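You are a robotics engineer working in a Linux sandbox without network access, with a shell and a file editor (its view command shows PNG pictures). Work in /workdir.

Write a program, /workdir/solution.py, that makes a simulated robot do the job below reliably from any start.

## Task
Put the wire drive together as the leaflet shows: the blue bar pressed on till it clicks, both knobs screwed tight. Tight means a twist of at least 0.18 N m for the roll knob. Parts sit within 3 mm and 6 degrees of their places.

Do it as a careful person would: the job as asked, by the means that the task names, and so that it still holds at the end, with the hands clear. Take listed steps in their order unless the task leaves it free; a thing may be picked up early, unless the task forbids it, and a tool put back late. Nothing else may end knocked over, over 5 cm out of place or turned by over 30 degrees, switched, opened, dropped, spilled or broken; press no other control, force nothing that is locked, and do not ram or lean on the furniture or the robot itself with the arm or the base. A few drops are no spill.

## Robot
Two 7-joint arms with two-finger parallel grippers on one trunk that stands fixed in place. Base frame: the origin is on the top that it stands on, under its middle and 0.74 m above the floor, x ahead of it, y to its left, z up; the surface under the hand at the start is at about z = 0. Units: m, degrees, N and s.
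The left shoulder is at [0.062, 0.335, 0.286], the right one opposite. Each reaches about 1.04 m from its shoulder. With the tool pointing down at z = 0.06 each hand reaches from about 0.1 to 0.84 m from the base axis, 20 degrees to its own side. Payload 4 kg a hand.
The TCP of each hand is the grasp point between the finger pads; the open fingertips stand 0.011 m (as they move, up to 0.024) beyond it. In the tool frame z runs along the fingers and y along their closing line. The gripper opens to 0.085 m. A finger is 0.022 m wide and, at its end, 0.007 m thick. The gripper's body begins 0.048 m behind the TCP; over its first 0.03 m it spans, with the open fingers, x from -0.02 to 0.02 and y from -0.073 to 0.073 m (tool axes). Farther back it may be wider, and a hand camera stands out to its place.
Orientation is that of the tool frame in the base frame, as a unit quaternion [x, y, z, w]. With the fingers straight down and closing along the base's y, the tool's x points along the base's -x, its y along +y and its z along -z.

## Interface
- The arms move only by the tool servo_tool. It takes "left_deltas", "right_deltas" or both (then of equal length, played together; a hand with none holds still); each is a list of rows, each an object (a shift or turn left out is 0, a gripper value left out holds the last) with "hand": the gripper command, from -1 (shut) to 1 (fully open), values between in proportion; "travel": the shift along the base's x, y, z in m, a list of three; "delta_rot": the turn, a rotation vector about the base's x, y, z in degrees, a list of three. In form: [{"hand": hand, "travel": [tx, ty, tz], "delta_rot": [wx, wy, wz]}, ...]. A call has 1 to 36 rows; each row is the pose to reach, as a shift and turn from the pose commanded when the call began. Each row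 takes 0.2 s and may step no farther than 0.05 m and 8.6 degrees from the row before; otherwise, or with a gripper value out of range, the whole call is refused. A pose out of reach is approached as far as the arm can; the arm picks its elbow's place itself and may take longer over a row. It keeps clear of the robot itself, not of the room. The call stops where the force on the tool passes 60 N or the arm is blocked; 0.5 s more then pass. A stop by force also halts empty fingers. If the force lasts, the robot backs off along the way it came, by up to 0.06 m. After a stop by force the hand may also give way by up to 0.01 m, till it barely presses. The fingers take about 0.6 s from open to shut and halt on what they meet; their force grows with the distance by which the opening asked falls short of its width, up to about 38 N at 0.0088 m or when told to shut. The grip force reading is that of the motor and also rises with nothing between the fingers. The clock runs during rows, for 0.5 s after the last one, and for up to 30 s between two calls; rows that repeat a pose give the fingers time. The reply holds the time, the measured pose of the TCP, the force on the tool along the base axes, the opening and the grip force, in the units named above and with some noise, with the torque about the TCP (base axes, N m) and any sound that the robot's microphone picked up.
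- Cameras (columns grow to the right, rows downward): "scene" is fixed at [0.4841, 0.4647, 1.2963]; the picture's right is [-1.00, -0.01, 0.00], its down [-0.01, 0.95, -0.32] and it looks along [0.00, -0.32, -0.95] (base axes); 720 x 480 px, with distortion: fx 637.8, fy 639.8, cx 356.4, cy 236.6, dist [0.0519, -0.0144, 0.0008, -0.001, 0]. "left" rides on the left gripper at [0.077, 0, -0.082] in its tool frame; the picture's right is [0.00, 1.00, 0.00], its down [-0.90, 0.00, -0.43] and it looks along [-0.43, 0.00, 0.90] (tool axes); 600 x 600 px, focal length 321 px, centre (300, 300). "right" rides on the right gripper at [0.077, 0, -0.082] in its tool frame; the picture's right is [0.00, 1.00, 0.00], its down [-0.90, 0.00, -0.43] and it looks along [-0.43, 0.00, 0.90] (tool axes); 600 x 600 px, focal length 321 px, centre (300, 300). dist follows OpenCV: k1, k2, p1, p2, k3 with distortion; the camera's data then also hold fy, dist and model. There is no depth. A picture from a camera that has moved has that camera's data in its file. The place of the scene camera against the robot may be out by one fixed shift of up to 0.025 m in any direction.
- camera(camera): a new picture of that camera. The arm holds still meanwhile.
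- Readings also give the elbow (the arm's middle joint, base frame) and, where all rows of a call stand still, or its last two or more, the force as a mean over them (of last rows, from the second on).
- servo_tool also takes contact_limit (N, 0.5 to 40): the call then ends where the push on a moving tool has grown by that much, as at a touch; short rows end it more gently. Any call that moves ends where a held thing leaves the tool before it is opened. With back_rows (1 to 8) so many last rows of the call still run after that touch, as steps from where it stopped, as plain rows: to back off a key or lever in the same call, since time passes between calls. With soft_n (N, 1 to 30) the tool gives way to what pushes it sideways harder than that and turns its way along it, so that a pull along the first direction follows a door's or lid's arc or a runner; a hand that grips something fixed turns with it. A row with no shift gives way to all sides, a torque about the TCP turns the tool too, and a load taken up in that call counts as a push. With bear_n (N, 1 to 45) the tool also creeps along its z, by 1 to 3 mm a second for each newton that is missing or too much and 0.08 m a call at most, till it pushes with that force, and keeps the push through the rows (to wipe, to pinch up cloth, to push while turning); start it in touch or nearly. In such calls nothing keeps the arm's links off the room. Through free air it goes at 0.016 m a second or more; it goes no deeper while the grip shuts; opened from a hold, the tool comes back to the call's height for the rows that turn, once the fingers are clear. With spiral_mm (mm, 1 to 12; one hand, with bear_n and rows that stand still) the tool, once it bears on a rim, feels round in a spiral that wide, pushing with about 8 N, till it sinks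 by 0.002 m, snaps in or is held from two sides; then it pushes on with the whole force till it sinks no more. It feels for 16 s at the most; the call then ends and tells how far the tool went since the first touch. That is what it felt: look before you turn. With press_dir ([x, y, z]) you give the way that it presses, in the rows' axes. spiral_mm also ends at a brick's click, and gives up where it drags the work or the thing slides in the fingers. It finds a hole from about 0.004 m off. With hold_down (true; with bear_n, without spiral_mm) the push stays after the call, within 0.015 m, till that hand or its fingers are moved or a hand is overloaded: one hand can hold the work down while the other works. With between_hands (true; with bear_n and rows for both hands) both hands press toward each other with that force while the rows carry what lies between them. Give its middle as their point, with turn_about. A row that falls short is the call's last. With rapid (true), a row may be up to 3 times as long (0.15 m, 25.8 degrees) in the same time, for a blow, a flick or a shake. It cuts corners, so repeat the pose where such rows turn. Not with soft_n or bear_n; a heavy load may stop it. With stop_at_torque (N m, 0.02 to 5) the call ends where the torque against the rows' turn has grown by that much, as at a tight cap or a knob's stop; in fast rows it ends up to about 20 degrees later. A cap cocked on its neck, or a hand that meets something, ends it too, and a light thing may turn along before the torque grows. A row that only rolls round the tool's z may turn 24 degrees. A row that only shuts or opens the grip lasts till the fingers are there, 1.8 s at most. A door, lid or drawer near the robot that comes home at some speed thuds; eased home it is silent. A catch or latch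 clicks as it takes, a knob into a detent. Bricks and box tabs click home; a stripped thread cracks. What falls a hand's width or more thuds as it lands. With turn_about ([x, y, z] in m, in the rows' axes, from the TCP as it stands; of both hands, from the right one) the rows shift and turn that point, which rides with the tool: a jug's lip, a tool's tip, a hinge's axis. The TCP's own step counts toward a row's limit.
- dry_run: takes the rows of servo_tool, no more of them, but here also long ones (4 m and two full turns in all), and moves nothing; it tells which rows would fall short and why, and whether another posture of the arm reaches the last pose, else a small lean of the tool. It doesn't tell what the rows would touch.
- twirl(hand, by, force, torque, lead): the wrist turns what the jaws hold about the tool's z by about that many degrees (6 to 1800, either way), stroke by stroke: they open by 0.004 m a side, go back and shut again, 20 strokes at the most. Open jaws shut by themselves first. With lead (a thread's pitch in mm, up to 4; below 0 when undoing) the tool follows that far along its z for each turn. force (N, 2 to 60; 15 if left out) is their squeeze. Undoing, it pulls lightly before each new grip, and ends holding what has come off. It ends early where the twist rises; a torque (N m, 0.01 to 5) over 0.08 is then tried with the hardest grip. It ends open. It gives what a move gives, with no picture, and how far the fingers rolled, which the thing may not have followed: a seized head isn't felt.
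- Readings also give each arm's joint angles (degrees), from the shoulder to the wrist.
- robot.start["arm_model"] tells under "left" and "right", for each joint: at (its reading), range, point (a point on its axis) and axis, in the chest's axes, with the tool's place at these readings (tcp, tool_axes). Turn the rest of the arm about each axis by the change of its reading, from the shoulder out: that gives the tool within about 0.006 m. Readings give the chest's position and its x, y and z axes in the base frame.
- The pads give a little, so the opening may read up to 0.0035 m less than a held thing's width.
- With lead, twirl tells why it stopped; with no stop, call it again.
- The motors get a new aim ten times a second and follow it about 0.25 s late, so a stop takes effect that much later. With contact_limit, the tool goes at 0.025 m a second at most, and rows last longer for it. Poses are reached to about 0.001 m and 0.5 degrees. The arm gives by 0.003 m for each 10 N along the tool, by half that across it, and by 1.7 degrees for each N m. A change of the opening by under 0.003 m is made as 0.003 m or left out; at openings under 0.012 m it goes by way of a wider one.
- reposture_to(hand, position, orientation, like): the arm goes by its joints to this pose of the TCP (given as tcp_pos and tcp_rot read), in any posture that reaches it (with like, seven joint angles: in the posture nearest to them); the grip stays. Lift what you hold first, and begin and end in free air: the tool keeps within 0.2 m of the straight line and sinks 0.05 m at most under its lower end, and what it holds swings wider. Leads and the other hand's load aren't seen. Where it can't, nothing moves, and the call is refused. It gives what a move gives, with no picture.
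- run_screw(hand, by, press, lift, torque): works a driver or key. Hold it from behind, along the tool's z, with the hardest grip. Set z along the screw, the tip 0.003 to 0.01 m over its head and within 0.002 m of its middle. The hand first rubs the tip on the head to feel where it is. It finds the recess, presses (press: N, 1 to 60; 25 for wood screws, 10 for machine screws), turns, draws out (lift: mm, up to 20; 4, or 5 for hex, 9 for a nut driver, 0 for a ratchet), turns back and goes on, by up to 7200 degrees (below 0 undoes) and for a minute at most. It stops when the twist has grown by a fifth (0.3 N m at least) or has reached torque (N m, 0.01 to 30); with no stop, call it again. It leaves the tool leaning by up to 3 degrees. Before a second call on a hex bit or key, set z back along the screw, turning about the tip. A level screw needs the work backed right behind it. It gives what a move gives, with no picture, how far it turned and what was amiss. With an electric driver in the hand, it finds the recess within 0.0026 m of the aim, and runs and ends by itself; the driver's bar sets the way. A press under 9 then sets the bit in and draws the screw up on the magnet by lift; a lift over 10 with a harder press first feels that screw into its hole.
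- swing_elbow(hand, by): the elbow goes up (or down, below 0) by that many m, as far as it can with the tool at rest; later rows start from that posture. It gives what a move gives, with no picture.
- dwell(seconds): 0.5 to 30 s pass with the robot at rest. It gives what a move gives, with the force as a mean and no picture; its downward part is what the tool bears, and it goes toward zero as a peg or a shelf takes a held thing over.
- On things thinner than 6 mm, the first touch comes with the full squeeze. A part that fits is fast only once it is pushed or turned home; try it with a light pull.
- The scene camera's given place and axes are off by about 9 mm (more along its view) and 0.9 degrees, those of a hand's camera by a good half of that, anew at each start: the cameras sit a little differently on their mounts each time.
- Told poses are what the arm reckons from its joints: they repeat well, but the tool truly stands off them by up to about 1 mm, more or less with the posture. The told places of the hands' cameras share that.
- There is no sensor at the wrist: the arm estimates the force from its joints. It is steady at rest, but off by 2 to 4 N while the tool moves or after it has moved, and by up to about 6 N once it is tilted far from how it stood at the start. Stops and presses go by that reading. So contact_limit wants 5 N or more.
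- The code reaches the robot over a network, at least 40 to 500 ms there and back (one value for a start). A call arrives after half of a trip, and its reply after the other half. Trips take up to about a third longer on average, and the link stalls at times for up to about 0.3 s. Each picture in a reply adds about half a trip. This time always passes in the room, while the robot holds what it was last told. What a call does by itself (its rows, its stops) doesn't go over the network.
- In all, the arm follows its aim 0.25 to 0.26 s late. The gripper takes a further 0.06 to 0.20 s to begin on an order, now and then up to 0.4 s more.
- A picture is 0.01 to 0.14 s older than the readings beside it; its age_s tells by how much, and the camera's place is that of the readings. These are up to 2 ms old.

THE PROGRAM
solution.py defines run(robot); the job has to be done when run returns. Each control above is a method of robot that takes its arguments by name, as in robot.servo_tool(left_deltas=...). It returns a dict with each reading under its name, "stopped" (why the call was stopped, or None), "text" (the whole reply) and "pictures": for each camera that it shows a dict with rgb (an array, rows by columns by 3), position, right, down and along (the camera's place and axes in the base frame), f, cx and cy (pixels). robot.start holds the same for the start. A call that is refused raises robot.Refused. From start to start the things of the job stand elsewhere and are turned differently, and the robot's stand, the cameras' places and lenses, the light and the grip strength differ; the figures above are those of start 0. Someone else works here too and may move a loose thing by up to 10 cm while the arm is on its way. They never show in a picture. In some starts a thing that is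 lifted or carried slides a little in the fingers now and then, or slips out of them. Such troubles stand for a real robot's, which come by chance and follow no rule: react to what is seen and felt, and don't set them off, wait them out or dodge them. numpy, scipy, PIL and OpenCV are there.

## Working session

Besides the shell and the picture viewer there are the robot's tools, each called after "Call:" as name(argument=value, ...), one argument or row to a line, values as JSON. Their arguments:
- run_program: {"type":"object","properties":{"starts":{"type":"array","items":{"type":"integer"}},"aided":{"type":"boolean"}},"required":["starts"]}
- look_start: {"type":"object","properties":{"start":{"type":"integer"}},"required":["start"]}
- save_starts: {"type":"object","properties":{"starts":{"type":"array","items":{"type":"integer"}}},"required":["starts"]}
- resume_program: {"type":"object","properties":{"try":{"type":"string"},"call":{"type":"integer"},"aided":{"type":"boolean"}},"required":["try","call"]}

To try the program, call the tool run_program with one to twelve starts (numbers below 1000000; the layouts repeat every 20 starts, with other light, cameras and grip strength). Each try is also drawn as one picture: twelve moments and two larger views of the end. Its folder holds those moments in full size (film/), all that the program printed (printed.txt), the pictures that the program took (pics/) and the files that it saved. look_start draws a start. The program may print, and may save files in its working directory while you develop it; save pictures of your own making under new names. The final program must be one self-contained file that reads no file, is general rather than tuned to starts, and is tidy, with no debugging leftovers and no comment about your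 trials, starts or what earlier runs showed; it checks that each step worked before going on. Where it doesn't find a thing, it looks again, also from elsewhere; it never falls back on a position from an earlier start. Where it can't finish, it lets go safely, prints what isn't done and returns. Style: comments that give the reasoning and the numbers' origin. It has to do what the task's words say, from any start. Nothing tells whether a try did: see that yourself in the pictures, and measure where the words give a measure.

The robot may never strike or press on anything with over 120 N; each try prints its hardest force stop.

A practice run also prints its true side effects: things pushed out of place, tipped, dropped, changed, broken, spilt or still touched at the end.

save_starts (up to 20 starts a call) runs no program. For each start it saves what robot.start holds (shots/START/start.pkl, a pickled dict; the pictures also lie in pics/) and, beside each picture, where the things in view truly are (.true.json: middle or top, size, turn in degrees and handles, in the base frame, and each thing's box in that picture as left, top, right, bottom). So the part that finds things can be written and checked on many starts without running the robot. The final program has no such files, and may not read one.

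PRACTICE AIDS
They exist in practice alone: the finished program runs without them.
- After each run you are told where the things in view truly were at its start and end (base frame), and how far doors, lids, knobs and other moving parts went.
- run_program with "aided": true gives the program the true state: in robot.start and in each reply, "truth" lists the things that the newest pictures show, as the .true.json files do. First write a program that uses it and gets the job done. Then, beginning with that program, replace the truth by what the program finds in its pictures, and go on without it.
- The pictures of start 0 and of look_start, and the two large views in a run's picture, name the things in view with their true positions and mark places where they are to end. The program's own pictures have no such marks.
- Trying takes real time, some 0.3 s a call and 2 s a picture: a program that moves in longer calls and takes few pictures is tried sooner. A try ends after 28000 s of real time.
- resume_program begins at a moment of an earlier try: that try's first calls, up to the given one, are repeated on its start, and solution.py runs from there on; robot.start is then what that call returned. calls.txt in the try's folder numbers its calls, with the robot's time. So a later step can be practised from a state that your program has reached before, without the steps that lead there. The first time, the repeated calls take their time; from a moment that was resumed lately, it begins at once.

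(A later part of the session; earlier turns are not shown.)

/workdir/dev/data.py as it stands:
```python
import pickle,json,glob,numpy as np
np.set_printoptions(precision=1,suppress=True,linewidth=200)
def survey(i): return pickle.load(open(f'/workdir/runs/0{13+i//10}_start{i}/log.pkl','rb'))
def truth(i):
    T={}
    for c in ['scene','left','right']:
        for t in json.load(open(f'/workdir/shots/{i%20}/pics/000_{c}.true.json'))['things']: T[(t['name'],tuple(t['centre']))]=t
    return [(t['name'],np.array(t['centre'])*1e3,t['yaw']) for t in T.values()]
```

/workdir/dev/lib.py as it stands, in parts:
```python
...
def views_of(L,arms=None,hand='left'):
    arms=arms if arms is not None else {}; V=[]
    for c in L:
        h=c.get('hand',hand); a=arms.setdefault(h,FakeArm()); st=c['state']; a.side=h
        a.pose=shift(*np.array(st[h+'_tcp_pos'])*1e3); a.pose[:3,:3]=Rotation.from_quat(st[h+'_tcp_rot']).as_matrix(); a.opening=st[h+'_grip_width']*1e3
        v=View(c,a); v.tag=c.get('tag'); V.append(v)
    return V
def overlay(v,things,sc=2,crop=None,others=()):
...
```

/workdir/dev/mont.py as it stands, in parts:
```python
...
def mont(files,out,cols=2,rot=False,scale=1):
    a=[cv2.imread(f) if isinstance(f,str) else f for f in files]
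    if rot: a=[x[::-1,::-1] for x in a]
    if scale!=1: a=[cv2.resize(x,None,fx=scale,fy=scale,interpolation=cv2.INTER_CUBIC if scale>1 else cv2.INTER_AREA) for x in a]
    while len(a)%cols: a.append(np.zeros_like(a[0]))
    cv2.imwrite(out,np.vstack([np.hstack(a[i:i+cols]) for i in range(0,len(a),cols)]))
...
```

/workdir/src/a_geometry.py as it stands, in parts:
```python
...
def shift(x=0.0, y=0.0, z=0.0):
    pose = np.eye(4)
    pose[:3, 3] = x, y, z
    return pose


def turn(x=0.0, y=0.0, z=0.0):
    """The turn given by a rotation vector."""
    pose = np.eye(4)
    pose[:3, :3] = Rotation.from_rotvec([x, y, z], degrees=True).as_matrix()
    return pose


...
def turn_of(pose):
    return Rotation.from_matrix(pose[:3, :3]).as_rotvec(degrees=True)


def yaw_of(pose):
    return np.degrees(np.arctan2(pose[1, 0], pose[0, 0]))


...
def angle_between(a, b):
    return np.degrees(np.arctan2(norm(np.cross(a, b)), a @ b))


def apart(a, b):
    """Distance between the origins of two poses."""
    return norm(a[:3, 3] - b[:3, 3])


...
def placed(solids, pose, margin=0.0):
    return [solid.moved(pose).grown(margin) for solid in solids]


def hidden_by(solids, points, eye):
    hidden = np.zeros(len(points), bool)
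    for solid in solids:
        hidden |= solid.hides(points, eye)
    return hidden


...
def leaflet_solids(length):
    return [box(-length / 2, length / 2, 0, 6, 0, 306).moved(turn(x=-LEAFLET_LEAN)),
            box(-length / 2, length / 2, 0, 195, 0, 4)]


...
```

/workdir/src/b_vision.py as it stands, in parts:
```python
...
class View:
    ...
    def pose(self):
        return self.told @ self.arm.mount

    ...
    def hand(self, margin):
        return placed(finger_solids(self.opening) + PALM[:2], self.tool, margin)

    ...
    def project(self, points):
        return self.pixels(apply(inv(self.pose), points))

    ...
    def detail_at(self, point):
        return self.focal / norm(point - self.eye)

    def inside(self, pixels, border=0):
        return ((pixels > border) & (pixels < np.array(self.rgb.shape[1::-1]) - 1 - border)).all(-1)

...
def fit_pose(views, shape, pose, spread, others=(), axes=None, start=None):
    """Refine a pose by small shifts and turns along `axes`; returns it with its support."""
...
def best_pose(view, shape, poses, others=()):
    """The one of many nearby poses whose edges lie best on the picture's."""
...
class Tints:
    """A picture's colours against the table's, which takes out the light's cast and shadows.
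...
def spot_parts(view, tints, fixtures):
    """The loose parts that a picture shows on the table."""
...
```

View /workdir/pics/t.png

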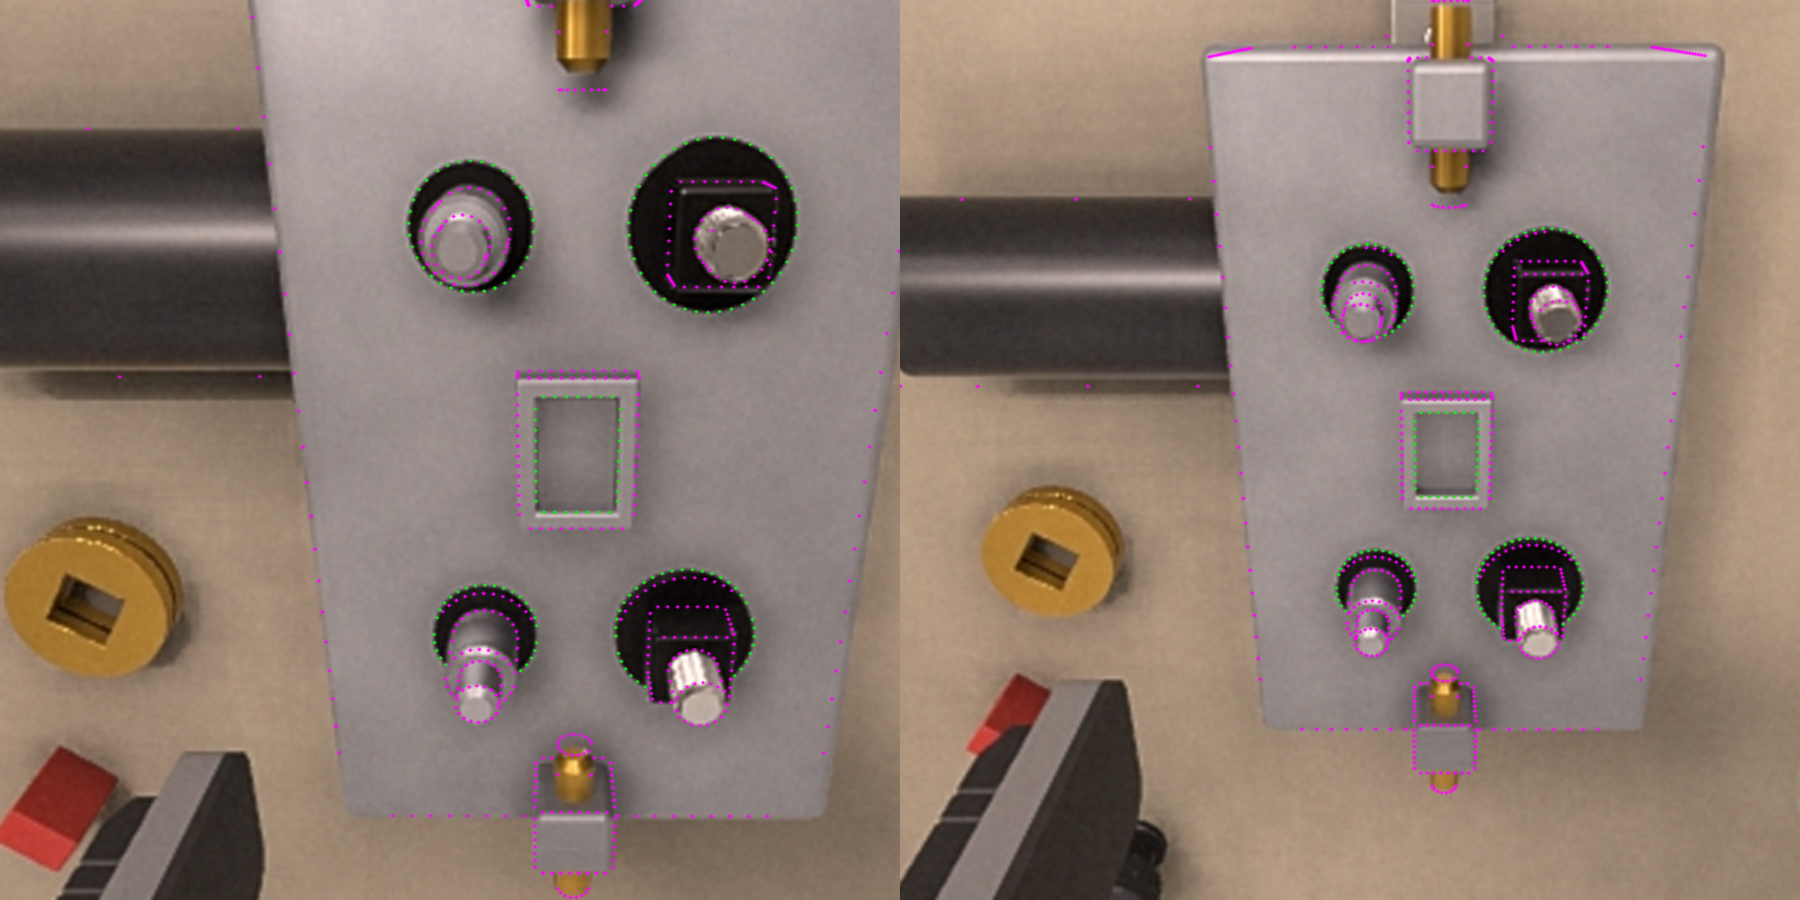

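```bash
cd /workdir; cat > dev/t_spot.py <<'E'
exec(open('/workdir/dev/lib.py').read())
S=pickle.load(open('/tmp/survey.pkl','rb')); tiles=[]
for i in map(int,sys.argv[1:]) if len(sys.argv)>1 else range(20):
    V=[v for v in views_of(survey(i)) if (v.arm.side=='right')==(i in(4,5))]; lp,ll,H=S[i]; T=[t for t in truth(i) if t[0]!='leaflet']
    fix=placed(leaflet_solids(ll),lp,8)+placed(HOUSING.solids,H,4)+STAND; hit=np.zeros(len(T),int); fp=[]; t0=time.time()
    for v in V:
        P=spot_parts(v,Tints(v,fix),fix)
        for p in P:
            m=[k for k,t in enumerate(T) if t[0]==p.kind.name and norm(t[1][:2]-p.pose[:2,3])<20]
            if m: hit[m[0]]+=1
            else: fp.append((p.kind.name,p.pose[:2,3])); tiles.append(overlay(v,[(p.kind,p.pose)],3,(p.pose[:3,3],240)))
    print(i,hit,[ (t[0],t[1][:2]) for t,h in zip(T,hit) if not h],'FP',fp,round(time.time()-t0,1))
if tiles: mont(tiles,'pics/t.png',6)
E
python3 dev/t_spot.py
```

```text
0 [2 3 1 3 2 0 2 3] [('roll knob', array([ 705., -105.]))] FP [('roll knob', array([1045.4,  -58. ])), ('roll knob', array([1000.6,  -40.1])), ('roll knob', array([709.4, -35.4]))] 2.1
1 [1 2 2 3 3 3 3 1] [] FP [] 1.9
2 [3 3 2 2 3 1 1 1] [] FP [] 2.0
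3 [3 2 3 2 3 2 2 2] [] FP [] 1.9
4 [2 3 3 1 2 0 2 3] [('roll knob', array([71., 95.]))] FP [] 2.0
5 [2 1 2 1 2 1 3 2] [] FP [] 1.8
6 [3 3 2 3 2 1 3 3] [] FP [('pressure roll', array([1010.1,  391.9]))] 2.3
7 [3 3 1 2 3 2 1 2] [] FP [] 2.0
8 [3 1 2 1 1 1 2 2] [] FP [] 1.9
9 [3 1 3 0 3 1 2 1] [('pressure roll', array([ 429., -136.]))] FP [] 2.0
10 [3 2 3 3 3 2 1 2] [] FP [] 1.9
11 [2 1 1 2 3 2 3 3] [] FP [] 1.9
12 [2 2 2 3 3 0 2 2] [('roll knob', array([ 738., -216.]))] FP [] 1.8
13 [3 3 2 1 3 3 3 2] [] FP [('pressure roll', array([ 304.9, -170.8]))] 2.0
14 [3 3 2 2 3 2 3 2] [] FP [('pressure roll', array([1003.9,  392.7]))] 1.9
15 [1 1 3 2 1 0 0 2] [('roll knob', array([ 739., -109.])), ('roll knob', array([539., -99.]))] FP [('roll knob', array([ 720.9, -100.5])), ('pressure roll', array([814.9, -58.5])), ('drive roll', array([721.5, 106.8])), ('pressure roll', array([682.6,  -0.1])), ('pressure roll', array([674.9, -58. ])), ('drive roll', array([717.6, 107.2]))] 2.0
16 [3 0 3 3 0 0 2 2] [('pressure roll', array([813., -88.])), ('wire guide', array([602., -73.])), ('roll knob', array([744.,  47.]))] FP [] 1.7
17 [3 3 3 1 2 2 3 2] [] FP [] 1.9
18 [3 3 3 2 1 1 1 2] [] FP [] 1.9
19 [3 3 2 2 2 0 1 2] [('roll knob', array([642., 133.]))] FP [] 1.9
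```

View /workdir/pics/t.png

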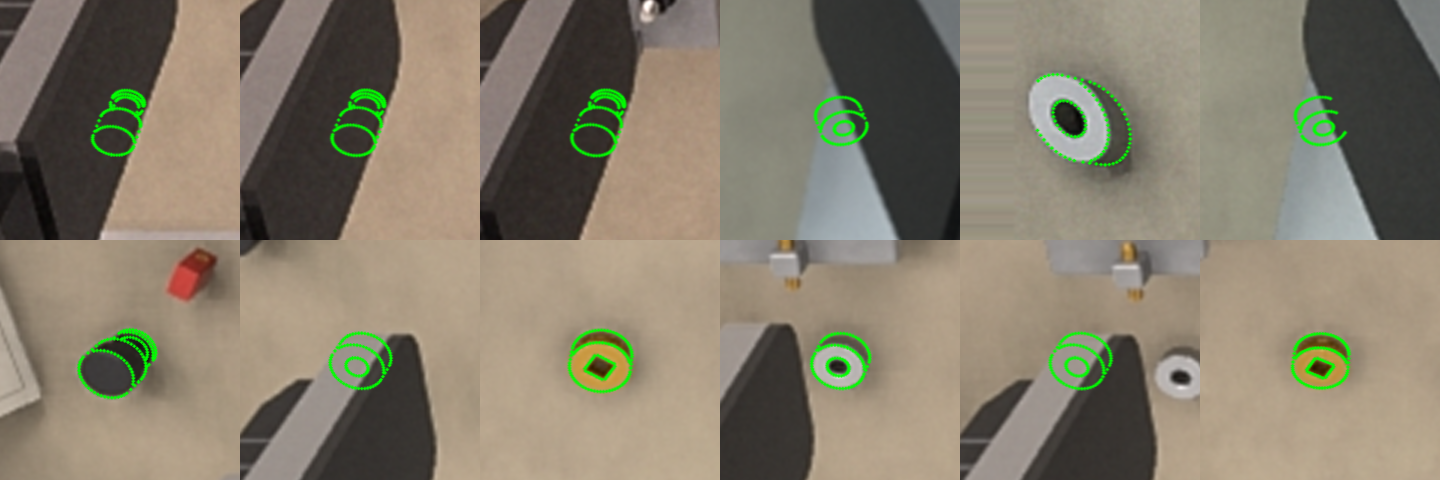

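```bash
cd /workdir; cat > dev/t_hand.py <<'E'
exec(open('/workdir/dev/lib.py').read())
np.set_printoptions(precision=2)
m,H=pickle.load(open('/tmp/cal0.pkl','rb')); lp,ll,_=pickle.load(open('/tmp/survey.pkl','rb'))[0]
V=views_of(pickle.load(open('runs/009_start0/log.pkl','rb'))+pickle.load(open('runs/010_start0/log.pkl','rb'))); V[0].arm.mount=m
fix=placed(leaflet_solids(ll),lp,8)+placed(HOUSING.solids,H,2)+STAND; tiles=[]
for k,kind in ((5,DRIVE),(10,DRIVE),(15,PRESSURE),(25,BAR),(31,KNOB)):
    v=V[k]; t0=time.time(); T=Tints(v,fix); P=spot_parts(v,T,fix); print(k,[(p.kind.name,p.pose[:3,3],round(yaw_of(p.pose),1)) for p in P],round(time.time()-t0,1))
    p=min([p for p in P if p.kind is kind],key=lambda p:apart(p.pose,v.tool))
    if k in(5,25):
        im=overlay(v,[(p.kind,p.pose) for p in P],1); im[~T.free]=im[~T.free]//2+np.array([100,0,0],np.uint8); tiles.append(cv2.resize(im,(450,450)))
    s=V[k+1]; a,sup=fit_pose([s],kind,p.pose,(2,2,0,0,0,4)); held=inv(s.tool)@a; print('  shut',held[:3,3],round(sup,2))
    b,sup=fit_pose([s],kind,a,(3,1,3,1,5,2),axes=s.tool); print('  shut free',(inv(s.tool)@b)[:3,3],turn_of(inv(a)@b),round(sup,2))
    tiles.append(overlay(s,[(kind,a)],3 if kind is not BAR else 2,(a[:3,3],450)))
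    h=V[k+2]; g=h.tool@held; piv=h.tool@shift(*held[:3,3])
    c=best_pose(h,kind,[piv@shift(x,0,z)@turn(y=t)@inv(piv)@g for t in range(-12,13,4) for x in np.arange(-5,5.1) for z in np.arange(-8,8.1)])
    b,sup=fit_pose([h],kind,c,(3,1,3,1,5,2),axes=h.tool); print('  hover grid',(inv(h.tool)@c)[:3,3],turn_of(inv(g)@c),'free',(inv(h.tool)@b)[:3,3],turn_of(inv(g)@b),round(sup,2),'in housing',(inv(H)@b)[:3,3])
    tiles.append(overlay(h,[(kind,b)],3 if kind is not BAR else 2,(b[:3,3],450)))
mont([t[::-1,::-1] for t in tiles],'pics/t.png',4)
E
python3 dev/t_hand.py
```

```text
5 [('drive roll', array([267.02, 137.22,   6.  ]), np.float64(-5.6))] 0.6
  shut [-2.87  0.03 20.51] 0.98
  shut free [-2.11 -0.   19.51] [ 0.   -0.1  -0.13] 1.0
  hover grid [-2.87  0.03 20.51] [-0.  0.  0.] free [-2.39 -0.19 19.87] [-0.58  0.33 -0.6 ] 0.99 in housing [33.41 20.28 89.73]
10 [('wire guide', array([ 642.33, -130.67,   13.  ]), np.float64(63.2)), ('drive roll', array([ 585.91, -111.72,    6.  ]), np.float64(58.7))] 0.5
  shut [-3.78 -0.1  20.52] 1.0
  shut free [-2.97 -0.13 19.49] [-0.04 -0.08 -0.02] 1.0
  hover grid [-2.78 -0.1  19.52] [ 0. -0. -0.] free [-3.05 -0.25 19.96] [ 0.18  0.48 -0.41] 0.97 in housing [-34.39  19.66  89.24]
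15 [('pressure roll', array([359.85, 100.01,   6.  ]), np.float64(8.1))] 0.5
  shut [ 6.44 -0.32 20.78] 0.77
  shut free [ 5.16 -0.23 22.44] [-0.29  0.17  0.01] 0.83
  hover grid [ 5.44 -0.32 21.78] [ 3.89 -0.93  0.01] free [ 4.65 -0.02 22.47] [ 2.26 -0.75 -0.03] 0.8 in housing [ 33.85 -16.44  86.92]
25 [('keeper bar', array([378.97, -41.81,   8.  ]), np.float64(80.7)), ('pressure roll', array([395.76,  37.48,   6.  ]), np.float64(-10.0))] 0.8
  shut [-1.45 -0.87 23.4 ] 0.59
  shut free [-0.11 -0.74 24.2 ] [-0.44 -1.6   0.16] 0.79
  hover grid [ 3.55 -0.87 19.4 ] [-0.01 -4.    0.01] free [ 3.01 -0.01 20.17] [ 0.43 -3.79  0.78] 0.7 in housing [  3.03 -14.94  93.63]
31 [('roll knob', array([290.97,  30.29,  15.5 ]), np.float64(-6.1)), ('pressure roll', array([395.92,  37.45,   6.  ]), np.float64(8.1))] 0.6
  shut [ 0.89  0.48 28.2 ] 0.8
  shut free [-0.24  0.5  29.63] [ 0.04  0.3  -0.  ] 0.78
  hover grid [ 1.89  0.48 30.2 ] [ 0.7  -3.94  0.01] free [ 1.46  0.34 31.49] [ 1.06 -5.55  0.03] 0.66 in housing [35.3  19.05 95.91]
```

View /workdir/pics/t.png

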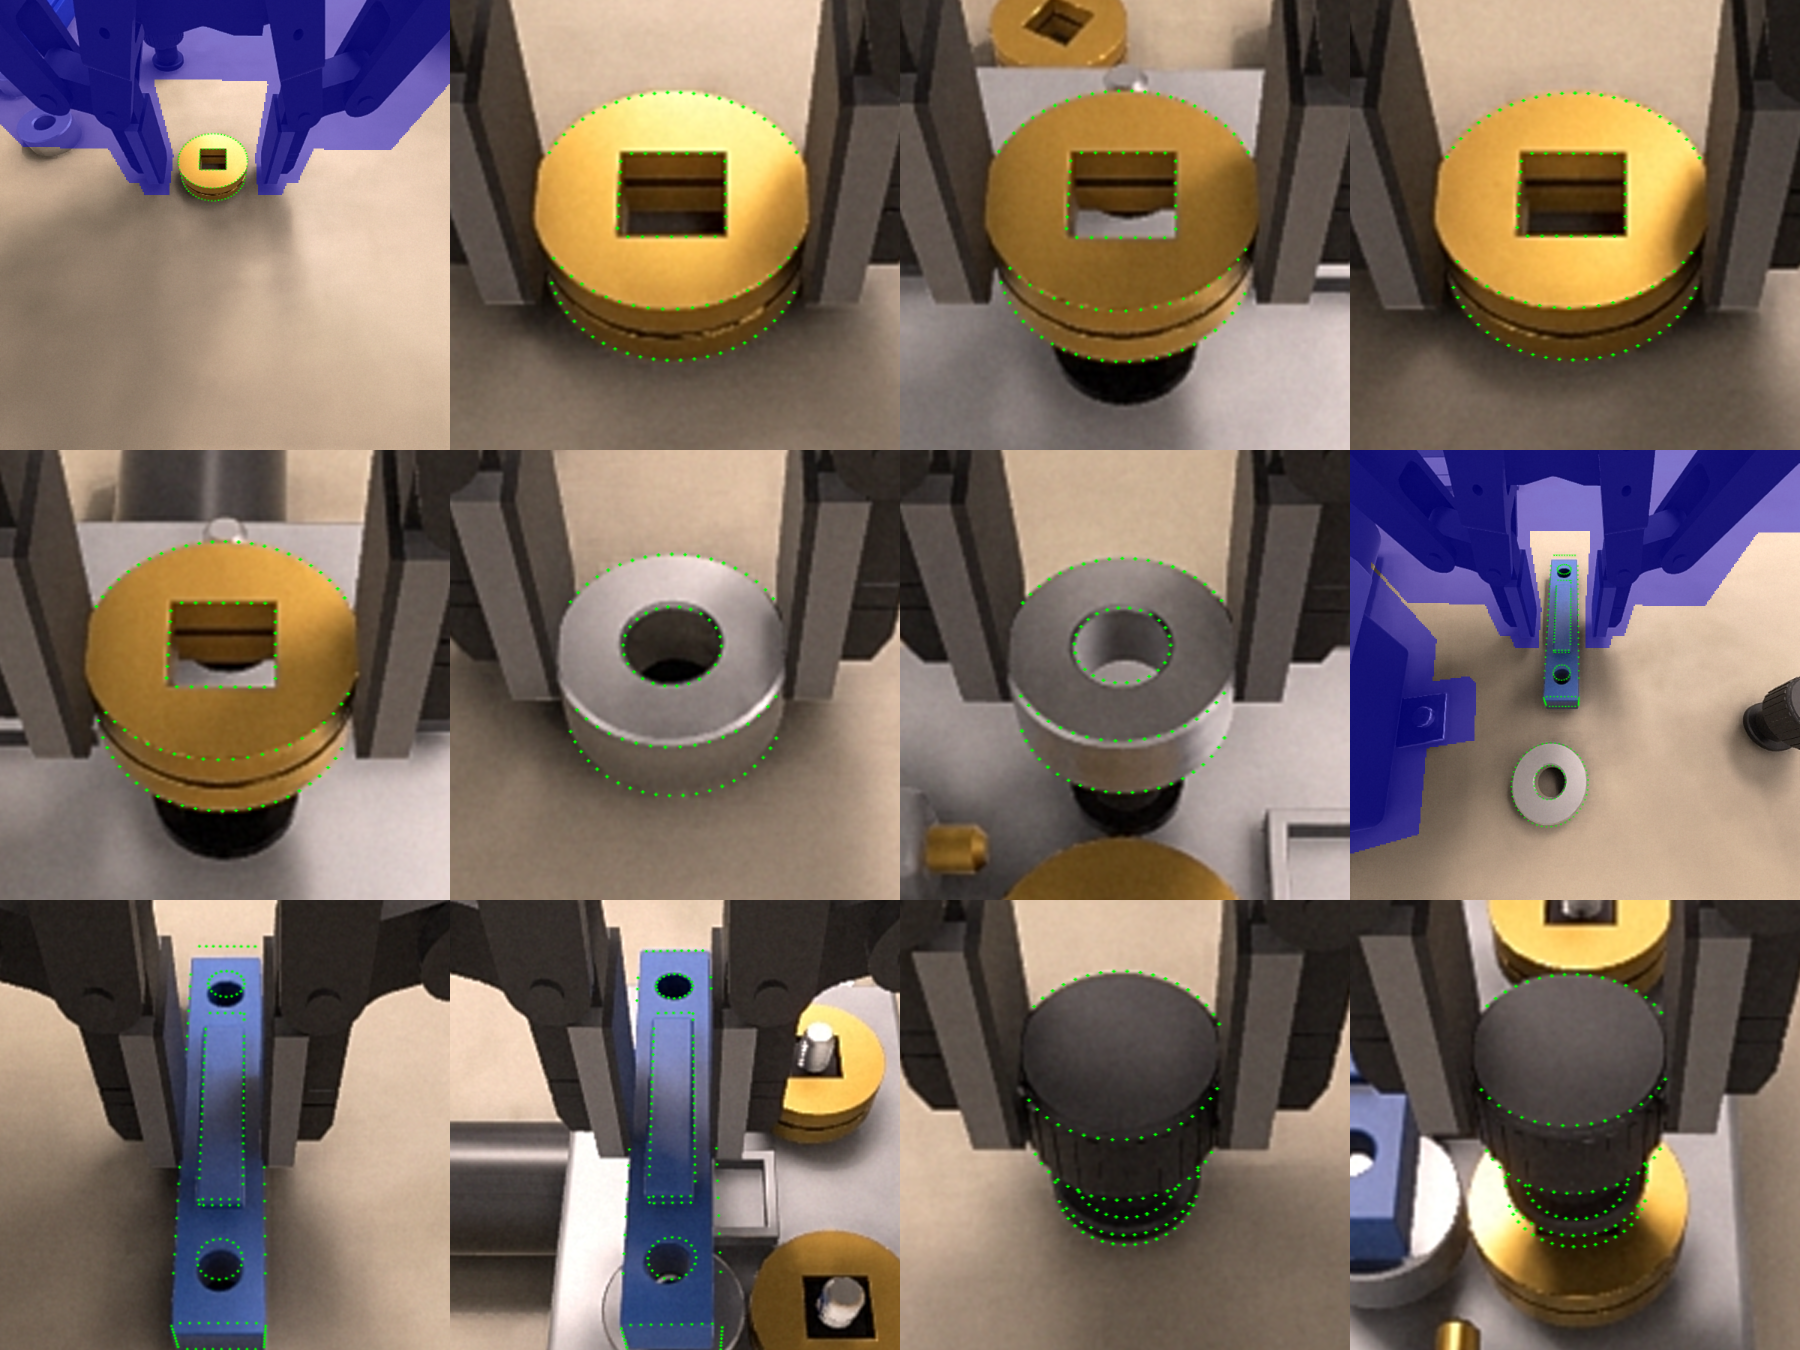

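```bash
cd /workdir; cat > dev/t_dim.py <<'E'
exec(open('/workdir/dev/lib.py').read())
np.set_printoptions(precision=2)
m,H=pickle.load(open('/tmp/cal0.pkl','rb'))
print({t['name']:t['size'] for t in json.load(open('shots/0/pics/000_scene.true.json'))['things']})
V=views_of(pickle.load(open('runs/005_start0/log.pkl','rb'))); V[0].arm.mount=m
tiles=[]
for kind,pose in ((BAR,shift(380,-40,8)@turn(z=81)),(KNOB,shift(291,30.5,15.5)),(KNOB,shift(705,-105,15.5)),(GUIDE,shift(643,-129,13)@turn(z=-128))):
    c=[(v.detail_at(pose[:3,3]),k) for k,v in enumerate(V) if v.inside(v.project(pose[None,:3,3]),30)[0] and not hidden_by(v.hand(0)+placed(HOUSING.solids,H),pose[None,:3,3],v.eye)[0]]
    for d,k in sorted(c)[::-1][:3]:
        v=V[k]; print(kind.name,k,round(d,1),round(angle_between(v.eye-pose[:3,3],UP)))
        p,s=fit_pose([v],kind,pose,(2,2,0,0,0,3))
        tiles.append(overlay(v,[(kind,p)],3 if kind is BAR else 5,(p[:3,3],450)))
mont([t[::-1,::-1] for t in tiles],'pics/t.png',4)
E
python3 dev/t_dim.py
```

```text
{'drive roll': [0.036, 0.036, 0.012], 'pressure roll': [0.03, 0.03, 0.012], 'wire guide': [0.018, 0.012, 0.026], 'roll knob': [0.027, 0.027, 0.031], 'keeper bar': [0.092, 0.016, 0.016], 'leaflet': [0.42, 0.193, 0.265]}
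keeper bar 7 2.2 34
keeper bar 4 1.8 41
keeper bar 6 1.7 4
roll knob 11 3.5 69
roll knob 3 2.5 30
roll knob 4 2.5 6
roll knob 13 3.5 53
roll knob 10 1.2 73
wire guide 13 3.4 53
wire guide 6 0.9 58
```

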